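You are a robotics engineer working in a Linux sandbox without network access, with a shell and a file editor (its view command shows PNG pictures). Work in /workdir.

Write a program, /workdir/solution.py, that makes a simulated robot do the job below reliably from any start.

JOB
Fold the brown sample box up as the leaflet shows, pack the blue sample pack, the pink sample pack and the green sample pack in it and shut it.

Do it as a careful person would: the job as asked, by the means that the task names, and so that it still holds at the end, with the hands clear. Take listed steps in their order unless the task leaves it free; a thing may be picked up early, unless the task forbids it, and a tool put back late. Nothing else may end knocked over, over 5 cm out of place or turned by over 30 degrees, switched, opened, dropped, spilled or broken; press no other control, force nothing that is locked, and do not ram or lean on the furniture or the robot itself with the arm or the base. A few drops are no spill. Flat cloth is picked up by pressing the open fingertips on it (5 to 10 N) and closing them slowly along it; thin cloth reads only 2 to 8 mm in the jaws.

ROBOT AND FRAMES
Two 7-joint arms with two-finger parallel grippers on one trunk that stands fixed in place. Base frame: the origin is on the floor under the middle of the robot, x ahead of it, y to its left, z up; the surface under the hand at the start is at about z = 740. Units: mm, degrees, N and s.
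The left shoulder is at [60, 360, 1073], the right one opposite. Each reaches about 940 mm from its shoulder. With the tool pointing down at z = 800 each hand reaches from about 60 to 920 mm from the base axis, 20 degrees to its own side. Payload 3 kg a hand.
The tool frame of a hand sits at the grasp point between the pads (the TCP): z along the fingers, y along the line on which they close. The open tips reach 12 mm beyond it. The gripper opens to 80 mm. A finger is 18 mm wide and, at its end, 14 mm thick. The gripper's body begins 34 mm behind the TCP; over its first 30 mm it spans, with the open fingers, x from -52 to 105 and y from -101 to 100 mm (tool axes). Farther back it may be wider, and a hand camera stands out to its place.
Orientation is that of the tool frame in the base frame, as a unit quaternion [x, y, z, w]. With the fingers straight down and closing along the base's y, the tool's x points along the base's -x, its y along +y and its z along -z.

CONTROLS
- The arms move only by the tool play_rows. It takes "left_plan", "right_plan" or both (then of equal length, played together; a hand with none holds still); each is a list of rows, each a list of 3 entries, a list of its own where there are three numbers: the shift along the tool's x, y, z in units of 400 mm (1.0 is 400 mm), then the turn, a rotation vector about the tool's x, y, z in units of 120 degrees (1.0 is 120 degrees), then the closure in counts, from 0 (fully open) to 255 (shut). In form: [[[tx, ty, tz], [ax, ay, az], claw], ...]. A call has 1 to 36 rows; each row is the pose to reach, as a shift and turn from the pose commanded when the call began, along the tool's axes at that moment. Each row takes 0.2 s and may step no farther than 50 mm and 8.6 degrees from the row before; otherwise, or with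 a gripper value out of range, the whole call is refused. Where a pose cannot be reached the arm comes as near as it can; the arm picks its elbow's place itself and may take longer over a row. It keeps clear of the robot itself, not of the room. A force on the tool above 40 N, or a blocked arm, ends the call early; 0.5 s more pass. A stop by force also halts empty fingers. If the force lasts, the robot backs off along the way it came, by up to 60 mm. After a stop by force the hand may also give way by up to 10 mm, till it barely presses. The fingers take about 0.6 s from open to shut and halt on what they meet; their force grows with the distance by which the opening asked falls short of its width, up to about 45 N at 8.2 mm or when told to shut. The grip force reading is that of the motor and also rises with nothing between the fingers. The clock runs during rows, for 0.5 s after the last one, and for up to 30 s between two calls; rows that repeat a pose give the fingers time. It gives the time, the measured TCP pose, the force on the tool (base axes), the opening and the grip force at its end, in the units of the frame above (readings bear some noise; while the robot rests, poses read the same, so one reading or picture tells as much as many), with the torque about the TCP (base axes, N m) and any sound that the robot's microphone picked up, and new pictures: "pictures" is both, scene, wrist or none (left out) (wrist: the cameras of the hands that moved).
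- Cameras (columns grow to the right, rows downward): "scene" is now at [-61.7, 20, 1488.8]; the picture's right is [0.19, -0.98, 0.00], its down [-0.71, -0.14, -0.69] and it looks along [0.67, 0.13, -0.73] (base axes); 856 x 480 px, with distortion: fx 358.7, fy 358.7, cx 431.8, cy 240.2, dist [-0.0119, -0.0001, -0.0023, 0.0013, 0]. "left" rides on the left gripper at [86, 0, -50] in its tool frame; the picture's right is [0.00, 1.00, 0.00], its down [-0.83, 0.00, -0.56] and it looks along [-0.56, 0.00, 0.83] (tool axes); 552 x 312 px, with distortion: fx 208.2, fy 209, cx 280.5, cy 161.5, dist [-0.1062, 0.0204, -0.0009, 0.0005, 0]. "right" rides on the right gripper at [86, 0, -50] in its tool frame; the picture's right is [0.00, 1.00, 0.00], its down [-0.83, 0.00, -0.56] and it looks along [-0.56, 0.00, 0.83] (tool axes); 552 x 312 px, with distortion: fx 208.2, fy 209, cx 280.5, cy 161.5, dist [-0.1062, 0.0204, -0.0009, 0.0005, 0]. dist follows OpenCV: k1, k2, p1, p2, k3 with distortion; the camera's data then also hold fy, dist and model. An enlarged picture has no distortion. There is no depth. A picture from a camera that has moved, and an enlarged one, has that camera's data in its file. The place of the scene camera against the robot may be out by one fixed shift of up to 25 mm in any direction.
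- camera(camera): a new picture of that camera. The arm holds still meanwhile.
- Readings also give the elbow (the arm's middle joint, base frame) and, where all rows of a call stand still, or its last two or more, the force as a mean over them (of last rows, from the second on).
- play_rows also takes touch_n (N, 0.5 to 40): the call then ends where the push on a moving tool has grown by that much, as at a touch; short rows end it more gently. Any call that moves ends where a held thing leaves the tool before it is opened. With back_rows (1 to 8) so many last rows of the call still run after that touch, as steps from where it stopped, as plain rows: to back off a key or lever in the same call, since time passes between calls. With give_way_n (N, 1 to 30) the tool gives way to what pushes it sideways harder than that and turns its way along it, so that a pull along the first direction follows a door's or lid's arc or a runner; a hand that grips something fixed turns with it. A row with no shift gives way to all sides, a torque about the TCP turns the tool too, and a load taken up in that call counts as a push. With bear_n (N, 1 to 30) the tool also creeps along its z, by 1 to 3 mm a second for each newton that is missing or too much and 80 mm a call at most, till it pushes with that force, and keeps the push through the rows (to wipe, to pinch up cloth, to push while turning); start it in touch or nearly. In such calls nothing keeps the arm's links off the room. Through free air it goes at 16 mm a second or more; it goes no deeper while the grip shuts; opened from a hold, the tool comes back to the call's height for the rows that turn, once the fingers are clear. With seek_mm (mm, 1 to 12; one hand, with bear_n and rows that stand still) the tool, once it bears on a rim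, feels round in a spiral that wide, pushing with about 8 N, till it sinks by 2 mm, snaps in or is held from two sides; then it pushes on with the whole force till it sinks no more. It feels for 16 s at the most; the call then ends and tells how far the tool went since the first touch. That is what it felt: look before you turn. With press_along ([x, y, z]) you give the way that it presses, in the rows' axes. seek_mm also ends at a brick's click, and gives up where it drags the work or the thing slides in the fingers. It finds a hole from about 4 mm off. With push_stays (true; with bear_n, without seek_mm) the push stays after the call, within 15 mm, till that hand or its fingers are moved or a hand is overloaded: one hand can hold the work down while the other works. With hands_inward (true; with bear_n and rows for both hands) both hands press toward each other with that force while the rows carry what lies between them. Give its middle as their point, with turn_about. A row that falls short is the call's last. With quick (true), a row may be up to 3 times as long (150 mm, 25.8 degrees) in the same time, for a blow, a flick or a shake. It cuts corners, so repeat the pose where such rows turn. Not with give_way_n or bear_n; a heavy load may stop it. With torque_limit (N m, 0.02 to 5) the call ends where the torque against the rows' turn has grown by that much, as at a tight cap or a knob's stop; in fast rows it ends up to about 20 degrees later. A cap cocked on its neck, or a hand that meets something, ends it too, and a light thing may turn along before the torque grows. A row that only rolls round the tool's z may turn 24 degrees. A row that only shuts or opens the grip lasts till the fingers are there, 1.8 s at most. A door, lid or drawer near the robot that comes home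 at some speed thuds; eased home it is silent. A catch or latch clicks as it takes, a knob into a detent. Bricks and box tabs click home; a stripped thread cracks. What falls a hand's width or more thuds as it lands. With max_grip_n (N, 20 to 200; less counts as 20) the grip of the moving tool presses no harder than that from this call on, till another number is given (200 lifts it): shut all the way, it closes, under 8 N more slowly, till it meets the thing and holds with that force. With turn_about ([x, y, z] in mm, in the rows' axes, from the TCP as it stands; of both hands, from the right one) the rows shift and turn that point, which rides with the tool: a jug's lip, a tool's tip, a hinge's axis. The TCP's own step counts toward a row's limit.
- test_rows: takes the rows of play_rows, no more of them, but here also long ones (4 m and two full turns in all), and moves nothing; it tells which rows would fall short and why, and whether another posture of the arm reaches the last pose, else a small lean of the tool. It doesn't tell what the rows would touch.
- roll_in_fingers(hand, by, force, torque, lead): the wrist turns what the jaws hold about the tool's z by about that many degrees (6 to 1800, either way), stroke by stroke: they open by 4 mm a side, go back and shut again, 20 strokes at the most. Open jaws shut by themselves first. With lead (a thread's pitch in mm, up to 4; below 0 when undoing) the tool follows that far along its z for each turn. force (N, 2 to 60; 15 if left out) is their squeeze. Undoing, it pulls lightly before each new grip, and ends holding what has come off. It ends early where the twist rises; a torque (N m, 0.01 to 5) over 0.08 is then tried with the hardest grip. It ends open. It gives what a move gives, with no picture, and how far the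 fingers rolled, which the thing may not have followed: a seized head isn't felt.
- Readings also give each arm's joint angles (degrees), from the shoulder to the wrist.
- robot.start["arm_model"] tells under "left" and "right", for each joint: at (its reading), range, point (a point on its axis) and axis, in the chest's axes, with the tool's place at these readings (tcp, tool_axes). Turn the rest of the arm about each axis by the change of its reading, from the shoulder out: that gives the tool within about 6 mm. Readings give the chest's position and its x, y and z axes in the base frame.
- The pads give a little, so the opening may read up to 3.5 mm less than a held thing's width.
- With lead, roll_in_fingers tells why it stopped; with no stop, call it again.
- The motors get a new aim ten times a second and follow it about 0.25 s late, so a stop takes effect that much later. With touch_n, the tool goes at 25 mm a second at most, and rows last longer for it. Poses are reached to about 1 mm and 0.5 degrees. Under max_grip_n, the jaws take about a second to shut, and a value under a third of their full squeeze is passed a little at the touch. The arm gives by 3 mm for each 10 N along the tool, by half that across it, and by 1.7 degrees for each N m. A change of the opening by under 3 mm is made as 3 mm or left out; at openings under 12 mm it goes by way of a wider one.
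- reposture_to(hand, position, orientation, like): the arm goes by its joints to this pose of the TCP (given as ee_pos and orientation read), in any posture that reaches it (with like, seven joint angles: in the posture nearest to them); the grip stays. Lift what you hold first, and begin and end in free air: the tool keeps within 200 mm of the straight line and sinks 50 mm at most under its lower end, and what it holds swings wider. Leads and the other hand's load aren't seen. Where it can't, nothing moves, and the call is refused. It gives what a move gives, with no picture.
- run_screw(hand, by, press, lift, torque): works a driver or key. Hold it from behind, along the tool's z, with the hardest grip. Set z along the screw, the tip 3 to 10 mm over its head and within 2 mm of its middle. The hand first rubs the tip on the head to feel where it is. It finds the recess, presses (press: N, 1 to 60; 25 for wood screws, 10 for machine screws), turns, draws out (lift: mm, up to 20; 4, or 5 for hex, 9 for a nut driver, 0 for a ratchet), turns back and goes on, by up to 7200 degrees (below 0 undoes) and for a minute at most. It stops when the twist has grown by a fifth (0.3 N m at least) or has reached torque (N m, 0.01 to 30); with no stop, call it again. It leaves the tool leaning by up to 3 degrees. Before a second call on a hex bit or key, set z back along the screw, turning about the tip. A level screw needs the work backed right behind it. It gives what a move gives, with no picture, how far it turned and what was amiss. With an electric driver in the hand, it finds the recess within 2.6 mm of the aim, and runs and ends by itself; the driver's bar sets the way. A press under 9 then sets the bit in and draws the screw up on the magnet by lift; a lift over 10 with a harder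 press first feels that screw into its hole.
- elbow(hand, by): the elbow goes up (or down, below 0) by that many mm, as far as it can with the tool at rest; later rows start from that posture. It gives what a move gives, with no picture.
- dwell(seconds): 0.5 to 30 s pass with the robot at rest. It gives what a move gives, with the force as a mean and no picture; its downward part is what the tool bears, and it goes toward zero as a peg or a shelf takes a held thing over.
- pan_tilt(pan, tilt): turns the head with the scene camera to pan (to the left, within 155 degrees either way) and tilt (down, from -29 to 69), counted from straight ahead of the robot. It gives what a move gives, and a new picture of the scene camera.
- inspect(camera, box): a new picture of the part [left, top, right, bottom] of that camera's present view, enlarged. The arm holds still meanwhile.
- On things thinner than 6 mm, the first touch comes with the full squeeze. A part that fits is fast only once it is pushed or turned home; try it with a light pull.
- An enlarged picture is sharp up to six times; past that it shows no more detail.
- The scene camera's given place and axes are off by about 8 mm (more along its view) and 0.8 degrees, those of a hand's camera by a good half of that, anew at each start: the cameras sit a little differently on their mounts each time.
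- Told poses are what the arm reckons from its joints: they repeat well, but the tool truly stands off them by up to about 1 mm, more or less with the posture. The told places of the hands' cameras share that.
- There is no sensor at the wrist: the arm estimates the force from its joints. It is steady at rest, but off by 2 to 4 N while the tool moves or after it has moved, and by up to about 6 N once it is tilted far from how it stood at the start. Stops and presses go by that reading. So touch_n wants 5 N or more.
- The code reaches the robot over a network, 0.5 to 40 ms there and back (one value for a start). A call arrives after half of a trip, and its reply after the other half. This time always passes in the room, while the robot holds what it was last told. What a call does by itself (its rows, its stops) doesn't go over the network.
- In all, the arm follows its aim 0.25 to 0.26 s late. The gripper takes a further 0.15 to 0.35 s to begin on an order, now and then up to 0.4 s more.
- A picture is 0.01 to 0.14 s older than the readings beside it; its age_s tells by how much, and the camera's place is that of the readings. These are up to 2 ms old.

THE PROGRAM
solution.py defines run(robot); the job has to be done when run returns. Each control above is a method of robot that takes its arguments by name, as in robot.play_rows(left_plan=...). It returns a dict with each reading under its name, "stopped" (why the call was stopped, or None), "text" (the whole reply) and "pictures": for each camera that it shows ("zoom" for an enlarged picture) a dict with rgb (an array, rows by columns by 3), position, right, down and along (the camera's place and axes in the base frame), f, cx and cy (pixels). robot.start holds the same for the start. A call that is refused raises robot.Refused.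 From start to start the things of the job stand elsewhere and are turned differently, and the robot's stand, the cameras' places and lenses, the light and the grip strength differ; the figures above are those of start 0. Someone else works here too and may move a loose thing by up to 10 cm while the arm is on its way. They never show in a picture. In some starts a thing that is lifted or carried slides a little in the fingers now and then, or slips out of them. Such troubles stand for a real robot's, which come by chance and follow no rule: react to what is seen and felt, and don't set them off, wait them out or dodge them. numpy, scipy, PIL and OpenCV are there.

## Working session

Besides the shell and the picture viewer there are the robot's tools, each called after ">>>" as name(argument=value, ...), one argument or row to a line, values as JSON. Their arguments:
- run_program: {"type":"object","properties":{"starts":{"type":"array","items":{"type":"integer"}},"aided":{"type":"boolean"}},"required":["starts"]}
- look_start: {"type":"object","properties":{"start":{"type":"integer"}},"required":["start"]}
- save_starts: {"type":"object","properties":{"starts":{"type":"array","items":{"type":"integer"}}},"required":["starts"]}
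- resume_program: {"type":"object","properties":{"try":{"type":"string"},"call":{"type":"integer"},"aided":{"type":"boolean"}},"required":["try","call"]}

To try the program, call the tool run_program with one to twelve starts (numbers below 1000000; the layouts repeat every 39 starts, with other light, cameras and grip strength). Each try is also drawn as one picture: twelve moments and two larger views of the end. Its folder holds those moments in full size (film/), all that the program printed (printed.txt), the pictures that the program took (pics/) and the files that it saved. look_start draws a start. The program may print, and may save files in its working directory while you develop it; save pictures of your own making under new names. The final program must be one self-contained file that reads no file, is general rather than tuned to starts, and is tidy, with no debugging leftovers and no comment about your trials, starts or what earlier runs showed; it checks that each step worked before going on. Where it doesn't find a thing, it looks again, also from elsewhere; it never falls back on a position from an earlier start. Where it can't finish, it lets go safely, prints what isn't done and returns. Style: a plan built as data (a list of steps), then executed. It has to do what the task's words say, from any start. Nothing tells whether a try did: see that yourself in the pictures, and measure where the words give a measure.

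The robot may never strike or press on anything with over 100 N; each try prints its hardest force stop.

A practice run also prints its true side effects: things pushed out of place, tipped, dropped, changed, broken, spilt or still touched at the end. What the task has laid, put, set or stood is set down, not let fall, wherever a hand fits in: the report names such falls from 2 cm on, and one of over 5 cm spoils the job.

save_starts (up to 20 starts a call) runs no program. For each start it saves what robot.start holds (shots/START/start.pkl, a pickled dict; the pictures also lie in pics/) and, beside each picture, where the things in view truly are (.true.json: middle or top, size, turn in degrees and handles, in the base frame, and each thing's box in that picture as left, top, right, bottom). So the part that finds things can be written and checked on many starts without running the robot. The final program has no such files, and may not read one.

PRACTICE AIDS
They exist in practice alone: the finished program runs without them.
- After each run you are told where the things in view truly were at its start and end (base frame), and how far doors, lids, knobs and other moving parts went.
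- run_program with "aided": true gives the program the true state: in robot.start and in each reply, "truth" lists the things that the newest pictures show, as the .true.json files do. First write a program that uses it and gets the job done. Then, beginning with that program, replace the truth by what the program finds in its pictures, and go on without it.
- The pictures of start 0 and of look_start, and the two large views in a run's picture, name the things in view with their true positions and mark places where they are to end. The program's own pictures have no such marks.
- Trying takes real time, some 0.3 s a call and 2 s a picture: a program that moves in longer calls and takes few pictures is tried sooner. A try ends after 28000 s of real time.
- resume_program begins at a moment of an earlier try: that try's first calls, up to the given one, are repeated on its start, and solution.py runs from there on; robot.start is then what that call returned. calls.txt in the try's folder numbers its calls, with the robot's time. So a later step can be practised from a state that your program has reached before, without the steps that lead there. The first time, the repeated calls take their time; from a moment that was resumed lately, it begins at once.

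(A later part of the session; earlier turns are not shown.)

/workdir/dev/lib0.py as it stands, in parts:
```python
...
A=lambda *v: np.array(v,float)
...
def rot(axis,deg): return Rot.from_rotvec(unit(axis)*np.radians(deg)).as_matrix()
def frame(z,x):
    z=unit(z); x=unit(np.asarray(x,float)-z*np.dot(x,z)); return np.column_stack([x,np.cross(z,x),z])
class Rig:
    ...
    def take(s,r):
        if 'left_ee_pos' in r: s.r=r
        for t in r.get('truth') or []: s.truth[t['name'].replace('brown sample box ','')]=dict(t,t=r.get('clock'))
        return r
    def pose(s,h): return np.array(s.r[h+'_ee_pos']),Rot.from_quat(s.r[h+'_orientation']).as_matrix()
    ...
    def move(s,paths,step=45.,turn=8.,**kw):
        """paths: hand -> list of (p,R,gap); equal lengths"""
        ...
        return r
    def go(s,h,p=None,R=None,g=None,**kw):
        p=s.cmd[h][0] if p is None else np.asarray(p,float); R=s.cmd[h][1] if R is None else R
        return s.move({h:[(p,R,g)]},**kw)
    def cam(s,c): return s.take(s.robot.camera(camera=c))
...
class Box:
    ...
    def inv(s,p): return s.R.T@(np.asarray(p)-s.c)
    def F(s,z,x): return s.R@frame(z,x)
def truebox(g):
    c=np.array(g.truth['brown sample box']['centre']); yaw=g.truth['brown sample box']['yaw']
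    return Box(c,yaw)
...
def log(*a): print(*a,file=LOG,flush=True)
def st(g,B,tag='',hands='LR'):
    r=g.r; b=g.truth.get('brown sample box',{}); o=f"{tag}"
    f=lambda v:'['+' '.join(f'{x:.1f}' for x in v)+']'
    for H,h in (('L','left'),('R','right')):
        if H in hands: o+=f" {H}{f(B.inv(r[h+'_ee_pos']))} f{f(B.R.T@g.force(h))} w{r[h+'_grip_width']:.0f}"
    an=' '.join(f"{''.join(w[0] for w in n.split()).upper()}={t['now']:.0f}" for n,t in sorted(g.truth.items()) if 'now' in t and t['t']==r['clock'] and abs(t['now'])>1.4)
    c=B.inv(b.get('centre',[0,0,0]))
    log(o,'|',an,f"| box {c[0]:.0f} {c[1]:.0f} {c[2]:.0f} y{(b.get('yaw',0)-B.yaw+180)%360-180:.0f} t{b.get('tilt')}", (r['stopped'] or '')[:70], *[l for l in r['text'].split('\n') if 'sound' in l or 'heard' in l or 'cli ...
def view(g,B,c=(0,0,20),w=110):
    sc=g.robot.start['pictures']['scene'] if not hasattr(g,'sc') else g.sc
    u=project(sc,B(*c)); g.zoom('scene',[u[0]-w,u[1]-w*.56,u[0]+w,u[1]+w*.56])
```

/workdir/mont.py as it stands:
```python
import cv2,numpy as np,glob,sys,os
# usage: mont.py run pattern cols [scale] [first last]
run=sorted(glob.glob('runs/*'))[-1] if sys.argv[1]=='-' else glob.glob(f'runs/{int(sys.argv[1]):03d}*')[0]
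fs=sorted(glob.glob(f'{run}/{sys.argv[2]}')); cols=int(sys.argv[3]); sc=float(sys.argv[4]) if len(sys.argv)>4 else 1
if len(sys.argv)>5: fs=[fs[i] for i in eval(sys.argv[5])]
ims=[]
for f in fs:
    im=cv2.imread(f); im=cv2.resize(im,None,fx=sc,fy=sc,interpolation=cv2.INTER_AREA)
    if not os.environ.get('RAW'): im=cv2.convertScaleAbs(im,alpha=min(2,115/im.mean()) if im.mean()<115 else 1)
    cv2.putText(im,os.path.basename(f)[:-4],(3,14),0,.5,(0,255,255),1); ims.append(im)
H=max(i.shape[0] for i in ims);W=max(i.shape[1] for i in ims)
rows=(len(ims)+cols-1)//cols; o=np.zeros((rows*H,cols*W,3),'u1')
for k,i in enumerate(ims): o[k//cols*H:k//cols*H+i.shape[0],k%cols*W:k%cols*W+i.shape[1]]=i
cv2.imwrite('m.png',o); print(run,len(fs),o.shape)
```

```bash
cd /workdir; ./L
```

```text
 L[-9.3 -371.7 232.9] f[0.0 0.0 0.0] w80 R[49.9 38.8 304.8] f[0.0 0.0 0.0] w80 |  | box 0 0 1 y0 t0 
 L[103.9 -49.2 20.5] f[-0.2 -1.4 -0.1] w80 R[10.0 50.0 25.5] f[2.4 0.1 1.1] w60 |  | box 0 0 1 y0 t0 
bear L[104.2 -49.9 20.8] f[-0.9 -2.3 -0.6] w80 R[9.6 50.3 17.3] f[7.3 2.1 24.1] w60 |  | box 0 0 1 y0 t0 
touchL L[104.0 -49.9 13.7] f[0.2 -1.1 -1.6] w80 R[9.5 50.3 17.3] f[7.3 2.0 23.9] w60 |  | box -1 0 1 y0 t0 stopped in row 1 (left hand): the force on the tool changed by as much
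up1 L[104.0 -49.9 13.6] f[-0.6 -1.5 -0.2] w80 R[9.5 50.3 17.3] f[7.2 1.9 23.9] w60 |  | box -1 0 1 y0 t0 
in95 L[97.7 -49.8 13.6] f[7.5 -1.6 1.5] w80 R[8.8 50.5 17.1] f[4.5 1.7 22.8] w60 |  | box -2 0 1 y0 t0 
in92 L[96.7 -49.9 13.7] f[11.7 -2.9 4.8] w80 R[7.6 50.5 17.2] f[4.3 2.1 23.8] w60 |  | box -2 0 1 y0 t0 
in88 L[96.7 -49.9 13.6] f[23.6 -5.6 7.9] w80 R[7.6 50.5 17.1] f[4.1 2.0 25.3] w60 |  | box -3 0 1 y0 t0 
a3 L[92.4 -50.2 14.0] f[11.6 -1.6 0.2] w80 R[5.2 51.1 17.4] f[-0.7 0.9 24.2] w60 |  | box -6 1 1 y-1 t0 
a6 L[92.3 -50.6 16.1] f[9.4 -0.6 -3.6] w80 R[5.1 51.1 17.3] f[-0.9 0.7 24.0] w60 | RS=4 | box -6 1 1 y-1 t0 
a10 L[91.8 -50.5 18.7] f[10.0 -3.1 -3.9] w80 R[5.0 51.1 17.4] f[-1.4 0.8 23.5] w60 | RS=7 | box -6 1 1 y-1 t0 
a15 L[90.8 -50.7 22.4] f[9.9 -2.5 -4.3] w80 R[4.7 51.1 17.4] f[-1.9 0.7 23.4] w60 | RS=11 | box -7 1 1 y-1 t0 
a20 L[89.9 -51.0 25.9] f[10.1 -3.2 -5.2] w80 R[4.6 51.1 17.2] f[-2.2 0.4 23.4] w60 | RS=15 | box -7 1 1 y-1 t0 
a25 L[88.3 -51.0 30.4] f[10.9 -3.9 -3.4] w80 R[4.4 51.1 17.2] f[-2.8 0.5 23.1] w60 | RS=21 | box -7 1 1 y-2 t0 
a30 L[86.0 -50.8 34.6] f[12.6 -3.4 -2.6] w80 R[4.3 51.1 17.1] f[-2.5 0.3 25.1] w60 | RS=26 | box -7 1 1 y-2 t0 
a35 L[84.3 -51.0 38.1] f[12.6 -2.8 0.0] w80 R[4.2 51.2 17.1] f[-2.5 0.3 25.1] w60 | RS=32 | box -7 1 1 y-2 t0 
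a40 L[81.8 -50.8 41.3] f[12.2 -4.1 0.6] w80 R[4.2 51.2 17.1] f[-2.4 0.3 25.5] w60 | RS=36 | box -7 1 1 y-2 t0 
x74 L[80.4 -50.9 39.1] f[16.8 -6.8 4.5] w80 R[3.1 52.0 17.1] f[-5.0 1.5 24.8] w59 | RS=34 | box -9 2 1 y-2 t0 
x68 L[74.6 -50.9 36.8] f[16.9 -6.1 5.9] w80 R[2.0 53.5 17.4] f[-7.0 3.4 25.5] w58 | RS=33 | box -14 6 1 y-5 t0 
x60 L[66.6 -51.7 35.2] f[16.4 -8.1 6.4] w80 R[1.4 54.7 17.3] f[-7.3 7.4 24.9] w58 | RS=34 | box -19 11 1 y-8 t0 
x52 L[58.2 -52.2 35.0] f[14.6 -7.6 6.5] w80 R[1.1 55.6 17.3] f[-7.6 8.7 24.2] w58 | RS=35 | box -23 16 1 y-11 t0 
rel L[110.0 -50.3 37.2] f[-0.9 -0.1 -1.1] w80 R[2.2 54.8 17.2] f[-5.2 8.0 25.3] w58 | RS=14 | box -22 15 1 y-11 t0 
dwell L[110.0 -50.1 37.5] f[-0.6 -0.3 -1.0] w80 R[2.9 53.9 17.3] f[-3.5 6.7 25.8] w58 | RS=14 | box -22 15 1 y-11 t0 
dwell L[110.0 -50.1 37.6] f[-0.5 -0.5 -0.8] w80 R[3.2 53.6 17.3] f[-2.9 6.2 25.9] w58 | RS=14 | box -21 14 1 y-11 t0 
dwell L[110.0 -50.1 37.6] f[-0.5 -0.5 -1.0] w80 R[3.6 53.5 17.2] f[-2.5 5.9 26.0] w58 | RS=14 | box -21 14 1 y-11 t0 
```

```bash
cd /workdir; cat > dev/e2.py <<'E'
def run(robot):
    g=Rig(robot); B=truebox(g); st(g,B)
    RH=B.F([0,-.42,-1],[0,1,0]); LH=B.R@rot([0,1,0],2.2)@frame([0,0,-1],[0,-1,0])
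    Y=-45
    g.move({'right':[(B(0,45,120),RH,70),(B(0,45,25),RH,70)],'left':[(B(104,Y,120),LH,80),(B(104,Y,20),LH,80)]}); st(g,B)
    r=g.move({'right':[(*g.cmd['right'],None)]*8},bear_n=28,push_stays=True,press_along=(RH.T@[0,0,-1]).tolist()); st(g,B,'bear')
    r=g.go('left',B(104,Y,0),touch_n=5); st(g,B,'touchL')
    z0=B.inv(g.pose('left')[0])[2]+.2
    g.go('left',B(104,Y,z0)); st(g,B,'up1')
    g.go('left',B(91,Y,z0)); st(g,B,'in')
    def at(a):
        t=np.radians(a)
        if a<=90:
            slide=np.interp(a,[0,45,70,90],[0,0,8,10]); pre=np.interp(a,[0,30,60,90],[9,8,5,4])
            return B(91.5+48*np.cos(t)+1.4*np.sin(t)-39.5-pre,Y,z0+48*np.sin(t)-slide)
        return B(91.5+38*np.cos(t)+1.4*np.sin(t)-39.5-4,Y,z0+38*np.sin(t))
    for a in range(10,70,10):
        g.move({'left':[(at(b),LH,80) for b in (a-5,a)]}); st(g,B,f'a{a}')
    last=60
    for a,hold in ((75,0),(90,0),(90,10),(105,0),(120,0),(135,0)):
        g.move({'left':[(at(b),LH,80) for b in np.arange(last,a+1,5)]}); st(g,B,f'a{a}')
        if hold: g.take(robot.dwell(seconds=hold)); st(g,B,'held')
        if a==120: view(g,B); g.cam('scene')
        last=a-40
        g.move({'left':[(at(b),LH,80) for b in np.arange(a,last-1,-5)]}); st(g,B,f'   rel','L')
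    for i in range(2): g.take(robot.dwell(seconds=15)); st(g,B,'dwell','L')
E
cat dev/lib0.py dev/e2.py > solution.py
```

```text
(no output)
```

>>> run_program(
  starts=[10],
  aided=true,
)

```text
start 10: the program ran to its end; ended at 82 s after 28 calls; force stops 0; side effects: sample box is still touched; picture: runs/009_start10/film.png
truly, at the start (base frame, mm): brown sample box middle [577.0, 4.0, 741.0], turned -179.0 degrees; blue sample pack middle [639.0, 333.0, 749.0], turned -175.0 degrees; brown sample box inside top [577.0, 3.0, 743.0], turned -179.0 degrees; pink sample pack middle [569.0, 249.0, 749.0], turned -6.0 degrees; green sample pack middle [843.0, 336.0, 749.0], turned 37.0 degrees; brown sample box right side middle [462.0, 3.0, 741.0], turned to 0.0 degrees (shut 90.0, open 0.0); brown sample box inner wall middle [575.0, 164.0, 741.0], turned to 0.0 degrees (shut 90.0, open 0.0); brown sample box back wall middle [579.0, -101.0, 741.0], turned to -0.0 degrees (shut 90.0, open 0.0); brown sample box right back ear middle [463.0, -103.0, 741.0], turned to 0.0 degrees (shut 90.0, open 0.0); brown sample box wall top middle [575.0, 137.0, 741.0], turned to -0.0 degrees (shut 90.0, open 0.0); brown sample box front wall middle [576.0, 110.0, 741.0], turned to -0.0 degrees (shut 90.0, open 0.0); brown sample box right front ear middle [460.0, 110.0, 741.0], turned to -0.0 degrees (shut 90.0, open 0.0); brown sample box left side middle [693.0, 6.0, 741.0], turned to 0.0 degrees (shut 90.0, open 0.0); brown sample box lid middle [580.0, -202.0, 741.0], turned to 0.0 degrees (shut 90.0, open 0.0); brown sample box left back ear middle [694.0, -99.0, 741.0], turned to 0.0 degrees (shut 90.0, open 0.0); brown sample box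 right lid wing middle [475.0, -207.0, 741.0], turned to 0.0 degrees (shut 90.0, open 0.0)
truly, at the end (base frame, mm): brown sample box middle [579.0, 5.0, 741.0], turned -179.0 degrees; blue sample pack middle [639.0, 333.0, 749.0], turned -175.0 degrees; brown sample box inside top [579.0, 3.0, 743.0], turned -179.0 degrees; pink sample pack middle [569.0, 249.0, 749.0], turned -6.0 degrees; green sample pack middle [843.0, 336.0, 749.0], turned 37.0 degrees; brown sample box right side middle [464.0, 3.0, 742.0], turned to 0.9 degrees (shut 90.0, open 0.0); brown sample box back wall middle [581.0, -101.0, 741.0], turned to 0.2 degrees (shut 90.0, open 0.0); brown sample box right front ear middle [463.0, 111.0, 742.0], turned to -0.0 degrees (shut 90.0, open 0.0); brown sample box left side middle [695.0, 6.0, 742.0], turned to 0.1 degrees (shut 90.0, open 0.0); brown sample box right back ear middle [465.0, -102.0, 742.0], turned to 0.1 degrees (shut 90.0, open 0.0); brown sample box left back ear middle [696.0, -99.0, 742.0], turned to 0.2 degrees (shut 90.0, open 0.0); brown sample box front wall middle [578.0, 111.0, 742.0], turned to -0.0 degrees (shut 90.0, open 0.0); brown sample box wall top middle [578.0, 138.0, 742.0], turned to -0.0 degrees (shut 90.0, open 0.0); brown sample box lid middle [582.0, -201.0, 742.0], turned to -0.2 degrees (shut 90.0, open 0.0); brown sample box inner wall middle [577.0, 165.0, 742.0], turned to -0.0 degrees (shut 90.0, open 0.0); brown sample box left front ear middle [694.0, 114.0, 742.0], turned to -0.0 degrees (shut 90.0, open 0.0)
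truly, parts that move: brown sample box right side turns from 90 (shut) to 0 (open) degrees: 0 at the start, 0 to 1 on the way, 0.9 at the end; brown sample box inner wall turns from 90 (shut) to 0 (open) degrees: 0 at the start, 0 to 0 on the way, -0 at the end; brown sample box back wall turns from 90 (shut) to 0 (open) degrees: -0 at the start, -0 to 0.2 on the way, 0.2 at the end; brown sample box right back ear turns from 90 (shut) to 0 (open) degrees: 0 at the start, 0 to 0.1 on the way, 0.1 at the end; brown sample box wall top turns from 90 (shut) to 0 (open) degrees: -0 at the start, -0 to -0 on the way, -0 at the end; brown sample box front wall turns from 90 (shut) to 0 (open) degrees: -0 at the start, -0 to -0 on the way, -0 at the end; brown sample box right front ear turns from 90 (shut) to 0 (open) degrees: -0 at the start, -0 to -0 on the way, -0 at the end; brown sample box left side turns from 90 (shut) to 0 (open) degrees: 0 at the start, 0 to 0.1 on the way, 0.1 at the end
```

```bash
cd /workdir; ./L
```

```text
 L[-9.3 -371.7 232.9] f[0.0 0.0 0.0] w80 R[49.9 38.8 304.8] f[0.0 0.0 0.0] w80 |  | box 0 0 1 y0 t0 
 L[103.7 -44.2 20.3] f[-0.6 -1.8 0.1] w80 R[-0.3 45.2 25.3] f[1.7 0.1 0.6] w70 |  | box 0 0 1 y0 t0 
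bear L[104.6 -45.3 20.6] f[-0.9 -2.3 -0.9] w80 R[-0.3 44.9 17.1] f[9.5 3.4 29.2] w70 |  | box -1 0 1 y0 t0 
touchL L[104.5 -44.3 13.5] f[0.5 -1.0 -0.1] w80 R[-0.4 44.9 17.1] f[9.8 3.3 29.9] w70 |  | box -1 0 1 y0 t0 stopped in row 1 (left hand): the force on the tool changed by as much
up1 L[104.3 -45.8 13.9] f[-0.4 -0.5 -1.5] w80 R[-0.4 44.9 17.1] f[9.5 3.5 29.4] w70 |  | box -1 0 1 y0 t0 
in L[98.9 -45.9 13.8] f[2.3 -1.9 -1.1] w80 R[-0.5 44.9 17.1] f[8.7 2.8 28.5] w70 |  | box -1 0 1 y0 t0 
a10 L[98.8 -45.9 13.9] f[2.4 -2.5 -1.5] w80 R[-0.6 44.9 17.1] f[8.7 2.9 29.0] w70 |  | box -1 0 1 y0 t0 
a20 L[96.4 -45.5 21.5] f[-0.2 -0.6 -1.7] w80 R[-1.5 44.9 17.2] f[8.0 2.7 28.6] w70 |  | box -2 -1 1 y0 t0 
a30 L[96.6 -45.6 21.3] f[-0.1 -0.8 -1.7] w80 R[-1.5 44.9 17.2] f[7.6 2.6 28.5] w70 |  | box -2 -1 1 y0 t0 
a40 L[96.6 -45.6 21.3] f[-0.3 -0.7 -1.7] w80 R[-1.5 44.9 17.2] f[7.7 2.6 28.4] w70 |  | box -2 -1 1 y0 t0 
a50 L[96.6 -45.6 21.4] f[-0.2 -0.9 -1.7] w80 R[-1.6 44.9 17.2] f[7.7 2.5 28.4] w70 |  | box -2 -1 1 y0 t0 
a60 L[96.6 -45.6 21.3] f[-0.1 -0.8 -1.6] w80 R[-1.6 44.9 17.2] f[7.5 2.5 28.4] w70 |  | box -2 -1 1 y0 t0 
a75 L[96.6 -45.6 21.3] f[-0.0 -0.7 -1.6] w80 R[-1.6 44.9 17.2] f[7.6 2.5 28.3] w70 |  | box -2 -1 1 y0 t0 
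   rel L[119.0 -45.6 13.2] f[-1.1 0.4 1.6] w80 |  | box -2 -1 1 y0 t0 
a90 L[96.8 -45.6 21.4] f[-0.1 -0.4 0.3] w80 R[-1.7 44.8 17.2] f[7.3 2.1 28.0] w70 |  | box -2 -1 1 y0 t0 
   rel L[124.7 -45.7 19.4] f[-0.3 -2.3 -0.7] w80 |  | box -2 -1 1 y0 t0 
a90 L[96.7 -46.2 21.3] f[0.8 0.4 -0.8] w80 R[-1.8 44.8 17.2] f[6.8 1.8 27.9] w70 |  | box -2 -1 1 y0 t0 
held L[96.7 -46.2 21.4] f[0.6 0.4 -0.4] w80 R[-1.9 44.8 17.2] f[6.5 1.8 28.0] w70 |  | box -2 -1 1 y0 t0 
   rel L[124.7 -45.4 19.0] f[-0.4 -0.3 -0.9] w80 |  | box -2 -1 1 y0 t0 
a105 L[96.5 -45.9 21.5] f[1.3 0.4 0.1] w80 R[-2.0 44.7 17.2] f[6.4 1.7 27.8] w70 |  | box -2 -1 1 y0 t0 
   rel L[125.2 -46.3 22.3] f[-0.4 -0.6 -1.1] w80 |  | box -2 -1 1 y0 t0 
a120 L[96.6 -46.4 21.4] f[0.2 -1.5 -1.2] w80 R[-2.0 44.5 17.0] f[6.1 1.5 27.9] w70 |  | box -2 -1 1 y0 t0 
   rel L[123.7 -46.2 27.6] f[-0.8 -1.7 -0.2] w80 |  | box -2 -1 1 y0 t0 
a135 L[96.1 -45.5 21.8] f[0.5 -1.0 -0.4] w80 R[-2.1 44.5 17.0] f[6.0 1.5 27.9] w70 |  | box -2 -1 1 y0 t0 
   rel L[119.9 -46.0 32.6] f[-1.2 -0.4 -1.9] w80 |  | box -2 -1 1 y0 t0 
dwell L[119.8 -46.1 32.4] f[-1.3 -0.5 -1.9] w80 |  | box -2 -1 1 y0 t0 
dwell L[119.8 -46.1 32.4] f[-1.1 -0.5 -1.9] w80 |  | box -2 -1 1 y0 t0 
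```

```bash
cd /workdir; python3 - <<'E'
s=open('dev/lib0.py').read()
s=s.replace("""*[l for l in r['text'].split('\\n') if 'sound' in l or 'heard' in l or 'click' in l])""","""*[l[:400] for l in r['text'].split('\\n') if not l.startswith(('left_','right_','clock','chest','head pan','stopped in','truth','left joints allow','right joints allow'))])""")
s=s.replace("    def go(s,h","""    def test(s,paths):
        args={}
        for h,ps in paths.items():
            p0,R0=s.cmd[h]
            args[h+'_plan']=[[(R0.T@(p-p0)/400).tolist(),(np.degrees(Rot.from_matrix(R0.T@R).as_rotvec())/120).tolist(),int(round(255*(1-(s.gap[h] if g is None else g)/80)))] for p,R,g in ps]
        return s.robot.test_rows(**args)
    def go(s,h""")
open('dev/lib0.py','w').write(s)
E
cat > dev/e3.py <<'E'
def run(robot):
    g=Rig(robot); B=Box([577,4],181); st(g,B)
    LH=B.R@rot([0,1,0],2.2)@frame([0,0,-1],[0,-1,0])
    r=g.go('left',B(80,-45,25),LH); st(g,B); log(r['text'])
    r=g.test({'left':[(B(80,-45,25),LH,80),(B(40,-45,40),LH,80)]}); log(r)
    view(g,B,(0,0,150),250)
E
cat dev/lib0.py dev/e3.py > solution.py; cat runs/009*/calls.txt | head -12
```

```text
1 3.5 s play_rows
2 5.6 s play_rows
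3 6.9 s play_rows
4 7.6 s play_rows
5 8.3 s play_rows
6 9.0 s play_rows
7 10.3 s play_rows
8 11.0 s play_rows
9 11.7 s play_rows
10 12.4 s play_rows
11 13.3 s play_rows
12 14.2 s play_rows
```

>>> resume_program(
  try="009_start10",
  call=7,
  aided=true,
)

```text
start 10: the program crashed; ended at 11 s after 2 calls; force stops 0; side effects: sample box is still touched; picture: runs/010_start10/film.png
truly, at the start (base frame, mm): brown sample box middle [577.0, 4.0, 741.0], turned -179.0 degrees; blue sample pack middle [639.0, 333.0, 749.0], turned -175.0 degrees; brown sample box inside top [577.0, 3.0, 743.0], turned -179.0 degrees; pink sample pack middle [569.0, 249.0, 749.0], turned -6.0 degrees; green sample pack middle [843.0, 336.0, 749.0], turned 37.0 degrees; brown sample box right side middle [462.0, 3.0, 741.0], turned to 0.0 degrees (shut 90.0, open 0.0); brown sample box inner wall middle [575.0, 164.0, 741.0], turned to 0.0 degrees (shut 90.0, open 0.0); brown sample box back wall middle [579.0, -101.0, 741.0], turned to -0.0 degrees (shut 90.0, open 0.0); brown sample box right back ear middle [463.0, -103.0, 741.0], turned to 0.0 degrees (shut 90.0, open 0.0); brown sample box wall top middle [575.0, 137.0, 741.0], turned to -0.0 degrees (shut 90.0, open 0.0); brown sample box front wall middle [576.0, 110.0, 741.0], turned to -0.0 degrees (shut 90.0, open 0.0); brown sample box right front ear middle [460.0, 110.0, 741.0], turned to -0.0 degrees (shut 90.0, open 0.0); brown sample box left side middle [693.0, 6.0, 741.0], turned to 0.0 degrees (shut 90.0, open 0.0); brown sample box lid middle [580.0, -202.0, 741.0], turned to 0.0 degrees (shut 90.0, open 0.0); brown sample box left back ear middle [694.0, -99.0, 741.0], turned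 to 0.0 degrees (shut 90.0, open 0.0); brown sample box right lid wing middle [475.0, -207.0, 741.0], turned to 0.0 degrees (shut 90.0, open 0.0)
truly, at the end (base frame, mm): brown sample box middle [579.0, 5.0, 741.0], turned -179.0 degrees; blue sample pack middle [639.0, 333.0, 749.0], turned -175.0 degrees; brown sample box inside top [579.0, 3.0, 743.0], turned -179.0 degrees; pink sample pack middle [569.0, 249.0, 749.0], turned -6.0 degrees; green sample pack middle [843.0, 336.0, 749.0], turned 37.0 degrees; brown sample box right side middle [463.0, 3.0, 742.0], turned to 1.0 degrees (shut 90.0, open 0.0); brown sample box back wall middle [580.0, -101.0, 741.0], turned to 0.2 degrees (shut 90.0, open 0.0); brown sample box right front ear middle [462.0, 111.0, 742.0], turned to -0.0 degrees (shut 90.0, open 0.0); brown sample box front wall middle [577.0, 110.0, 742.0], turned to -0.0 degrees (shut 90.0, open 0.0); brown sample box left side middle [694.0, 6.0, 742.0], turned to 0.1 degrees (shut 90.0, open 0.0); brown sample box right back ear middle [464.0, -102.0, 742.0], turned to 0.1 degrees (shut 90.0, open 0.0); brown sample box left back ear middle [695.0, -99.0, 742.0], turned to 0.1 degrees (shut 90.0, open 0.0); brown sample box wall top middle [577.0, 138.0, 742.0], turned to -0.0 degrees (shut 90.0, open 0.0); brown sample box inner wall middle [577.0, 165.0, 742.0], turned to -0.0 degrees (shut 90.0, open 0.0); brown sample box lid middle [581.0, -202.0, 742.0], turned to -0.2 degrees (shut 90.0, open 0.0); brown sample box left front ear middle [693.0, 113.0, 742.0], turned to -0.0 degrees (shut 90.0, open 0.0)
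truly, parts that move: brown sample box right side turns from 90 (shut) to 0 (open) degrees: 0 at the start, 0 to 1 on the way, 1 at the end; brown sample box inner wall turns from 90 (shut) to 0 (open) degrees: 0 at the start, 0 to 0 on the way, -0 at the end; brown sample box back wall turns from 90 (shut) to 0 (open) degrees: -0 at the start, -0 to 0.2 on the way, 0.2 at the end; brown sample box right back ear turns from 90 (shut) to 0 (open) degrees: 0 at the start, 0 to 0.1 on the way, 0.1 at the end; brown sample box wall top turns from 90 (shut) to 0 (open) degrees: -0 at the start, -0 to -0 on the way, -0 at the end; brown sample box front wall turns from 90 (shut) to 0 (open) degrees: -0 at the start, -0 to -0 on the way, -0 at the end; brown sample box right front ear turns from 90 (shut) to 0 (open) degrees: -0 at the start, -0 to -0 on the way, -0 at the end; brown sample box left side turns from 90 (shut) to 0 (open) degrees: 0 at the start, 0 to 0.1 on the way, 0.1 at the end
Traceback (most recent call last):
  File "solution.py", line 99, in run
    view(g,B,(0,0,150),250)
    ~~~~^^^^^^^^^^^^^^^^^^^
  File "solution.py", line 92, in view
    sc=g.robot.start['pictures']['scene'] if not hasattr(g,'sc') else g.sc
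       ~~~~~~~~~~~~~~~~~~~~~~~~~^^^^^^^^^
KeyError: 'scene'
```

```bash
cd /workdir; cat $(ls -d runs/* | tail -1)/log.txt; python3 mont.py - 'pics/*zoom.png' 1
```

```text
 L[96.3 -45.5 21.4] f[-0.2 -0.6 -1.7] w80 R[-1.5 44.8 17.1] f[8.0 2.7 28.6] w70 |  | box -2 -1 1 y0 t0 
 L[96.5 -45.6 21.2] f[-0.1 -0.8 -1.7] w80 R[-1.5 44.8 17.1] f[7.6 2.6 28.5] w70 |  | box -2 -1 1 y0 t0  left hand out of reach, approached as far as the arm can: row 1 (row 1: the arm would meet the other arm; short by 17.0 mm and 0.0 degrees)
clock: 11.0
left_ee_pos: [479.7, 47.9, 761.2]
left_orientation: [0.701, 0.712, 0.013, 0.014]
left_wrist_force: [0.1, 0.8, -1.7]
left_ft_torque: [0.03, 0.17, 0.03]
left_grip_width: 79.9
left_gripper_force: 0.1
left_joint angles: [13.1, 32.8, 19.5, 129.6, -34.3, 20.5, -27.2]
left_elbow: [284.1, 279.0, 1296.8]
left hand out of reach, approached as far as the arm can: row 1 (row 1: the arm would meet the other arm; short by 17.0 mm and 0.0 degrees)
right_ee_pos: [579.3, -40.8, 757.1]
right_orientation: [0.699, -0.687, -0.14, -0.139]
right_wrist_force: [-7.6, -2.7, 28.5]
right_still pressing with: 28
right_ft_torque: [-0.01, 0.27, 0.03]
right_grip_width: 69.9
right_gripper_force: 0.1
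right_joint angles: [6.7, 42.2, 23.3, 117.2, 21.7, 15.1, -88.3]
right_elbow: [322.9, -295.9, 1255.9]
left joints allow a turn about the tool's z of: [80.0, 0.0]
chest position: [-0.6, 0.1, 1073.0]
chest axes: [[1.0, 0.0, 0.0007], [0.0, 1.0, 0.0], [-0.0007, 0.0, 1.0]]
head pan, tilt: [26.0, 42.2]
{'stopped': None, 'text': 'left hand would fall short: row 2 (row 2: the arm would meet the other arm; short by 43.0 mm and 0.0 degrees; another posture of the arm reaches the last pose)', 'left hand would fall short': 'row 2 (row 2: the arm would meet the other arm; short by 43.0 mm and 0.0 degrees; another posture of the arm reaches the last pose)', 'truth': [{'name': 'brown sample box', 'centre': [579.0, 5.0, 741.0], 'size': [183.0, 163.0, 3.0], 'yaw': -179.0, 'tilt': 0, 'foot_top_z': [740.0, 743.0]}, {'name': 'blue sample pack', 'centre': [639.0, 333.0, 749.0], 'size': [104.0, 40.0, 18.0], 'yaw': -175.0, 'tilt': 0, 'foot_top_z': [740.0, 758.0]}, {'name': 'brown sample box inside', 'top': [579.0, 3.0, 743.0], 'size': [156.0, 126.0], 'yaw': -179.0}, {'name': 'pink sample pack', 'centre': [569.0, 249.0, 749.0], 'size': [104.0, 40.0, 18.0], 'yaw': -6.0, 'tilt': 0, 'foot_top_z': [740.0, 758.0]}, {'name': 'green sample pack', 'centre': [843.0, 336.0, 749.0], 'size': [104.0, 40.0, 18.0], 'yaw': 37.0, 'tilt': 0, 'foot_top_z': [740.0, 758.0]}, {'name': 'brown sample box right side', 'centre': [463.0, 3.0, 742.0], 'moves': 'turns', 'axis': [-0.01, 1.0, 0.0], 'pivot': [487.0, 4.0, 741.0], 'now': 1.0, 'shut_open': [90.0, 0.0]}, {'name': 'brown sample box back wall', 'centre': [580.0, -101.0, 741.0], 'moves': 'turns', 'axis': [-1.0, -0.01, 0.0], 'pivot': [580.0, -77.0, 741.0], 'now': 0.2, 'shut_open': [90.0, 0.0]}, {'name': 'brown sample box right front ear', 'centre': [462.0, 111.0, 742.0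], 'handles': [[466.0, 133.0, 742.0]], 'moves': 'turns', 'axis': [1.0, 0.01, -0.02], 'pivot': [461.0, 81.0, 742.0], 'now': -0.0, 'shut_open': [90.0, 0.0]}, {'name': 'brown sample box front wall', 'centre': [577.0, 110.0, 742.0], 'moves': 'turns', 'axis': [1.0, 0.01, 0.0], 'pivot': [578.0, 86.0, 741.0], 'now': -0.0, 'shut_open': [90.0, 0.0]}, {'name': 'brown sample box left side', 'centre': [694.0, 6.0, 742.0], 'moves': 'turns', 'axis': [0.01, -1.0, 0.0], 'pivot': [670.0, 6.0, 741.0], 'now': 0.1, 'shut_open': [90.0, 0.0]}, {'name': 'brown sample box right back ear', 'centre': [464.0, -102.0, 742.0], 'handles': [[469.0, -122.0, 742.0]], 'moves': 'turns', 'axis': [-1.0, -0.01, 0.02], 'pivot': [463.0, -75.0, 742.0], 'now': 0.1, 'shut_open': [90.0, 0.0]}, {'name': 'brown sample box left back ear', 'centre': [695.0, -99.0, 742.0], 'handles': [[686.0, -120.0, 742.0]], 'moves': 'turns', 'axis': [-1.0, -0.01, 0.0], 'pivot': [696.0, -72.0, 741.0], 'now': 0.1, 'shut_open': [90.0, 0.0]}, {'name': 'brown sample box wall top', 'centre': [577.0, 138.0, 742.0], 'moves': 'turns', 'axis': [1.0, 0.01, 0.0], 'pivot': [577.0, 134.0, 742.0], 'now': -0.0, 'shut_open': [90.0, 0.0]}, {'name': 'brown sample box inner wall', 'centre': [577.0, 165.0, 742.0], 'handles': [[577.0, 180.0, 742.0]], 'moves': 'turns', 'axis': [1.0, 0.01, 0.0], 'pivot': [577.0, 141.0, 742.0], 'now': -0.0, 'shut_open': [90.0, 0.0]}, {'name': 'brown sample box lid', 'centre': [581.0, -202.0, 742.0], 'moves': 'turns', 'axis': [-1.0, -0.01, 0.0], 'pivot': [580.0, -125.0, 742.0], 'now': -0.2, 'shut_open': [90.0, 0.0]}, {'name': 'brown sample box left front ear', 'centre': [693.0, 113.0, 742.0], 'handles': [[683.0, 136.0, 742.0]], 'moves': 'turns', 'axis': [1.0, 0.01, 0.0], 'pivot': [694.0, 84.0, 742.0], 'now': -0.0, 'shut_open':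 [90.0, 0.0]}], 'pictures': {}}Traceback (most recent call last):
  File "/workdir/mont.py", line 11, in <module>
    H=max(i.shape[0] for i in ims);W=max(i.shape[1] for i in ims)
ValueError: max() iterable argument is empty
```

View /workdir/m.png

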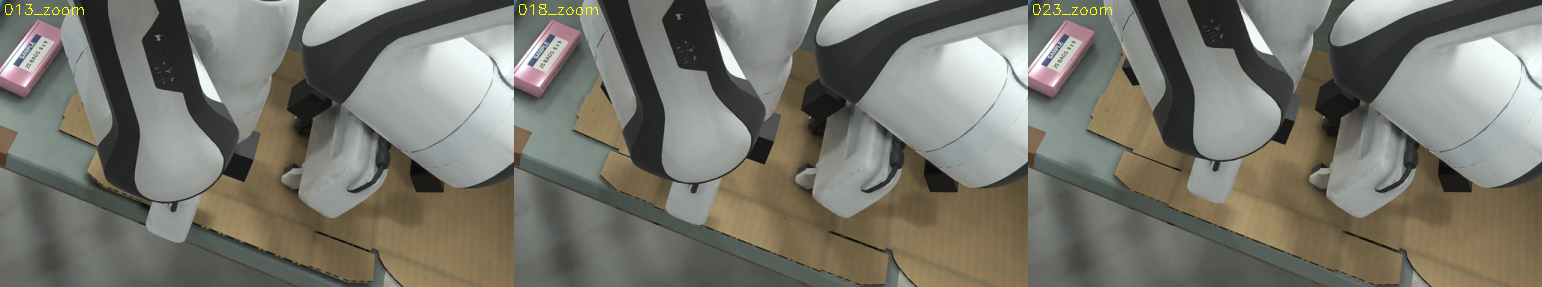

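```bash
cd /workdir; cat > rect.py <<'E'
import pickle,cv2,numpy as np,sys
def project(c,P):
    d=np.asarray(P,float)-c['position']; z=d@c['along']; x=d@c['right']/z; y=d@c['down']/z
    if 'dist' in c:
        k1,k2,p1,p2,k3=c['dist']; r2=x*x+y*y; q=1+k1*r2+k2*r2*r2+k3*r2**3
        x,y=x*q+2*p1*x*y+p2*(r2+2*x*x),y*q+p1*(r2+2*y*y)+2*p2*x*y
    return np.stack([x*c['f']+c['cx'],y*c.get('fy',c['f'])+c['cy']],-1)
ims=[]
for s in range(39):
    c=pickle.load(open(f'shots/{s}/start.pkl','rb'))['pictures']['scene']
    Y,X=np.meshgrid(np.arange(550,-850,-4.),np.arange(1100,250,-4.))
    uv=project(c,np.stack([X,Y,X*0+740],-1)).astype('f4')
    o=cv2.remap(c['rgb'][...,::-1].copy(),uv[...,0],uv[...,1],cv2.INTER_LINEAR)
    o=cv2.convertScaleAbs(o,alpha=120/o.mean())
    for x in (500,700,900): cv2.line(o,(0,(1100-x)//4),(12,(1100-x)//4),(0,0,255),1)
    cv2.line(o,(550//4,0),(550//4,400),(255,255,0),1)
    cv2.putText(o,str(s),(3,14),0,.5,(0,255,255),2); ims.append(o)
ims.append(ims[0]*0)
cv2.imwrite('m.png',np.vstack([np.hstack(ims[i:i+5]) for i in range(0,40,5)]))
E
python3 rect.py
```

```text
(no output)
```

View /workdir/m.png

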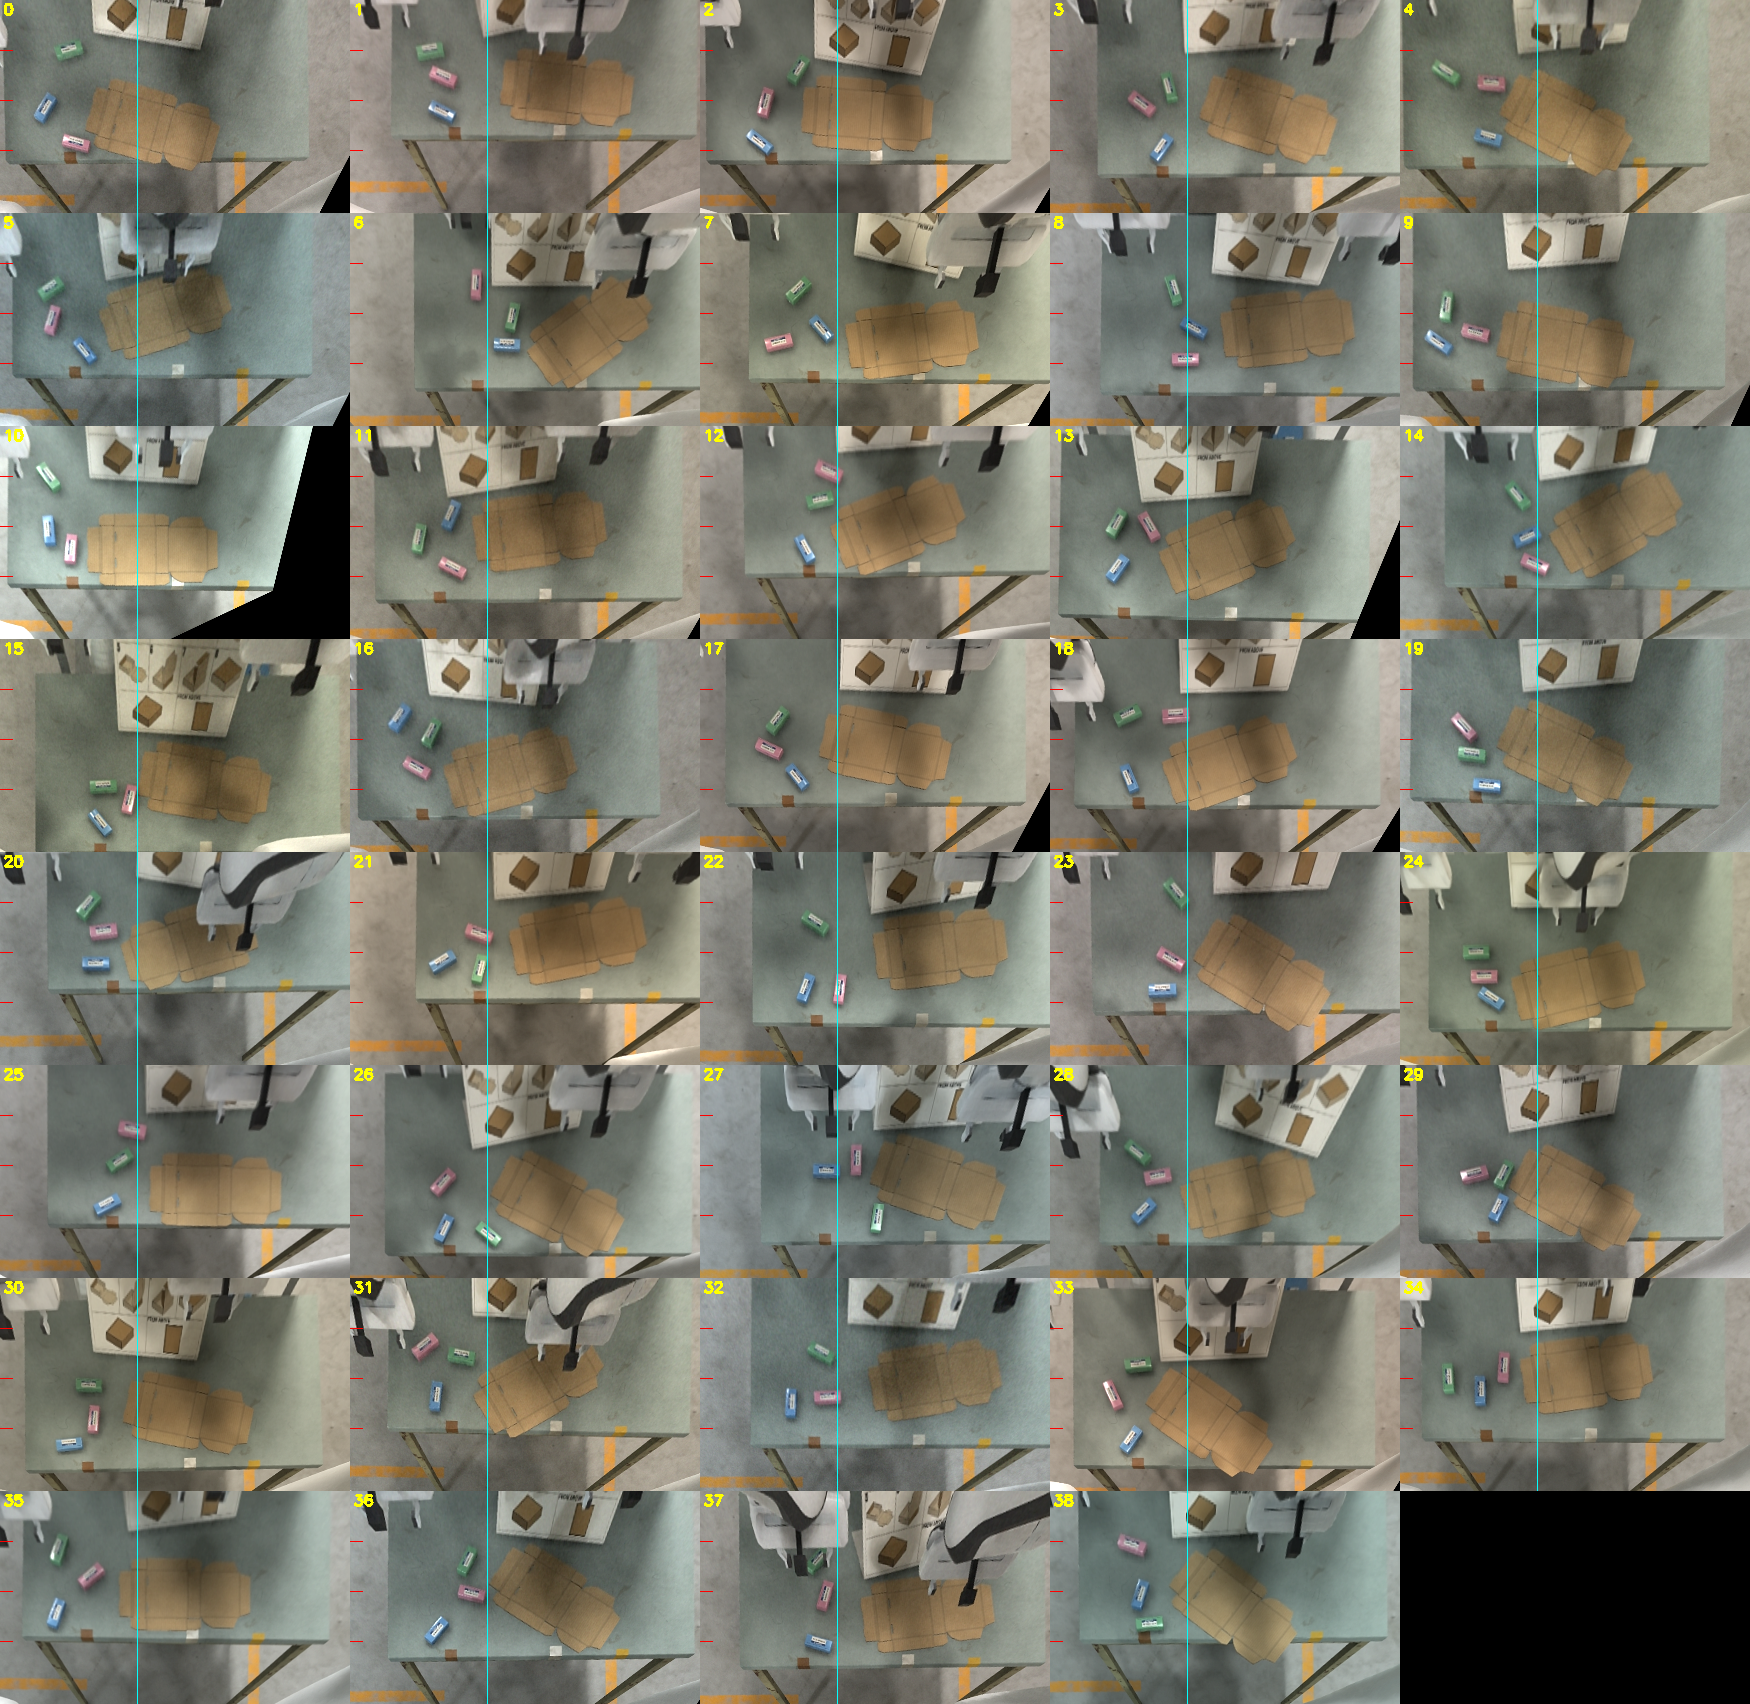

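```bash
cd /workdir; python3 - <<'E'
s=open('dev/lib0.py').read()
s=s.replace("""    sc=g.robot.start['pictures']['scene'] if not hasattr(g,'sc') else g.sc
""","""    if not hasattr(g,'sc'): g.sc=g.robot.start.get('pictures',{}).get('scene') or g.cam('scene')['pictures']['scene']
    sc=g.sc
""")
s+='''
TIP=11.7; FT=14.
class Crease:
    """o: point on hinge line at table level (box frame), u: outward; xdir: where the tool x points"""
    def __init__(s,B,o,u,xdir): s.B=B; s.o=A(*o,0); s.u=A(*u,0); s.x=A(*xdir,0); s.w=A(0,0,1)
    def pose(s,roll,pt,tool=(0,0)):
        r=np.radians(roll); out=s.u*np.cos(r)+s.w*np.sin(r); z=s.u*np.sin(r)-s.w*np.cos(r)
        p=s.o+s.u*pt[0]+s.w*pt[1]-out*tool[0]-z*tool[1]
        return s.B(p),s.B.F(z,s.x)
'''
open('dev/lib0.py','w').write(s)
E
cat > dev/e4.py <<'E'
def pry(g,B,h,C,L,top=68,press=4.5):
    H=h[0].upper(); G=78.
    piv=L+4-G-FT
    g.move({h:[(*C.pose(-1,(piv,90),(-G/2-FT,TIP)),G),(*C.pose(-1,(piv,10),(-G/2-FT,TIP)),G)]})
    g.move({h:[(*C.pose(-1,(piv,2.7-press),(-G/2-FT,TIP)),G)]},step=4); st(g,B,'press',H)
    g0=G-9
    g.move({h:[(*C.pose(-1,(piv,2.7-press),(-G/2-FT,TIP)),g0)]*3}); st(g,B,'close',H)
    piv+=4.5
    base=g0+FT-L
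    for a in range(5,top+1,7):
        t=np.radians(a); dx=base+L*np.cos(t); dz=L*np.sin(t)
        roll=np.degrees(np.arctan2(dz,dx))-1; gap=np.hypot(dx,dz)-FT-2*a/top
        g.move({h:[(*C.pose(roll,(piv,2.7-press),(-gap/2-FT,TIP)),gap)]},turn=2); st(g,B,f'a{a} roll{roll:.0f} gap{gap:.0f}',H)
        if a==40: view(g,B)
    view(g,B)
    g.move({h:[(*C.pose(roll,(piv,8),(-gap/2-FT,TIP)),gap),(*C.pose(roll,(piv,50),(-gap/2-FT,TIP)),gap),(*C.pose(0,(0,110)),30)]}); st(g,B,'off',H)
def run(robot):
    g=Rig(robot); B=truebox(g); st(g,B)
    g.go('left',[450,450,1000])
    C=Crease(B,(-91.5,0),(-1,0),(0,-1))
    pry(g,B,'right',C,48)
    g.cam('scene'); st(g,B)
E
cat dev/lib0.py dev/e4.py > solution.py
```

```text
(no output)
```

>>> run_program(
  starts=[10],
  aided=true,
)

```text
start 10: the program ran to its end; ended at 20 s after 18 calls; force stops 0; side effects: none; picture: runs/011_start10/film.png
truly, at the start (base frame, mm): brown sample box middle [577.0, 4.0, 741.0], turned -179.0 degrees; blue sample pack middle [639.0, 333.0, 749.0], turned -175.0 degrees; brown sample box inside top [577.0, 3.0, 743.0], turned -179.0 degrees; pink sample pack middle [569.0, 249.0, 749.0], turned -6.0 degrees; green sample pack middle [843.0, 336.0, 749.0], turned 37.0 degrees; brown sample box right side middle [462.0, 3.0, 741.0], turned to 0.0 degrees (shut 90.0, open 0.0); brown sample box inner wall middle [575.0, 164.0, 741.0], turned to 0.0 degrees (shut 90.0, open 0.0); brown sample box back wall middle [579.0, -101.0, 741.0], turned to -0.0 degrees (shut 90.0, open 0.0); brown sample box right back ear middle [463.0, -103.0, 741.0], turned to 0.0 degrees (shut 90.0, open 0.0); brown sample box wall top middle [575.0, 137.0, 741.0], turned to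 -0.0 degrees (shut 90.0, open 0.0); brown sample box front wall middle [576.0, 110.0, 741.0], turned to -0.0 degrees (shut 90.0, open 0.0); brown sample box right front ear middle [460.0, 110.0, 741.0], turned to -0.0 degrees (shut 90.0, open 0.0); brown sample box left side middle [693.0, 6.0, 741.0], turned to 0.0 degrees (shut 90.0, open 0.0); brown sample box lid middle [580.0, -202.0, 741.0], turned to 0.0 degrees (shut 90.0, open 0.0); brown sample box left back ear middle [694.0, -99.0, 741.0], turned to 0.0 degrees (shut 90.0, open 0.0); brown sample box right lid wing middle [475.0, -207.0, 741.0], turned to 0.0 degrees (shut 90.0, open 0.0)
truly, at the end (base frame, mm): brown sample box middle [577.0, 4.0, 741.0], turned -179.0 degrees; blue sample pack middle [639.0, 333.0, 749.0], turned -175.0 degrees; brown sample box inside top [577.0, 2.0, 743.0], turned -179.0 degrees; pink sample pack middle [569.0, 249.0, 749.0], turned -6.0 degrees; green sample pack middle [843.0, 336.0, 749.0], turned 37.0 degrees; brown sample box left side middle [693.0, 5.0, 742.0], turned to 0.5 degrees (shut 90.0, open 0.0); brown sample box left back ear middle [694.0, -100.0, 742.0], turned to 0.2 degrees (shut 90.0, open 0.0); brown sample box left front ear middle [691.0, 113.0, 742.0], turned to 0.0 degrees (shut 90.0, open 0.0); brown sample box front wall middle [575.0, 109.0, 742.0], turned to 0.0 degrees (shut 90.0, open 0.0); brown sample box back wall middle [579.0, -102.0, 741.0], turned to 0.0 degrees (shut 90.0, open 0.0); brown sample box wall top middle [575.0, 137.0, 742.0], turned to -0.0 degrees (shut 90.0, open 0.0); brown sample box inner wall middle [575.0, 164.0, 742.0], turned to -0.0 degrees (shut 90.0, open 0.0); brown sample box right side middle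 [461.0, 2.0, 742.0], turned to 0.0 degrees (shut 90.0, open 0.0); brown sample box left lid wing middle [686.0, -204.0, 742.0], turned to 0.0 degrees (shut 90.0, open 0.0); brown sample box lid middle [580.0, -203.0, 741.0], turned to -0.0 degrees (shut 90.0, open 0.0); brown sample box right back ear middle [463.0, -103.0, 742.0], turned to 0.1 degrees (shut 90.0, open 0.0)
truly, parts that move: brown sample box right side turns from 90 (shut) to 0 (open) degrees: 0 at the start, 0 to 0 on the way, 0 at the end; brown sample box inner wall turns from 90 (shut) to 0 (open) degrees: 0 at the start, 0 to 0 on the way, -0 at the end; brown sample box back wall turns from 90 (shut) to 0 (open) degrees: -0 at the start, -0 to 0.1 on the way, 0 at the end; brown sample box right back ear turns from 90 (shut) to 0 (open) degrees: 0 at the start, 0 to 0.1 on the way, 0.1 at the end; brown sample box wall top turns from 90 (shut) to 0 (open) degrees: -0 at the start, -0 to -0 on the way, -0 at the end; brown sample box front wall turns from 90 (shut) to 0 (open) degrees: -0 at the start, -0 to -0 on the way, 0 at the end; brown sample box right front ear turns from 90 (shut) to 0 (open) degrees: -0 at the start, -0 to -0 on the way, -0 at the end; brown sample box left side turns from 90 (shut) to 0 (open) degrees: 0 at the start, 0 to 0.5 on the way, 0.5 at the end
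```

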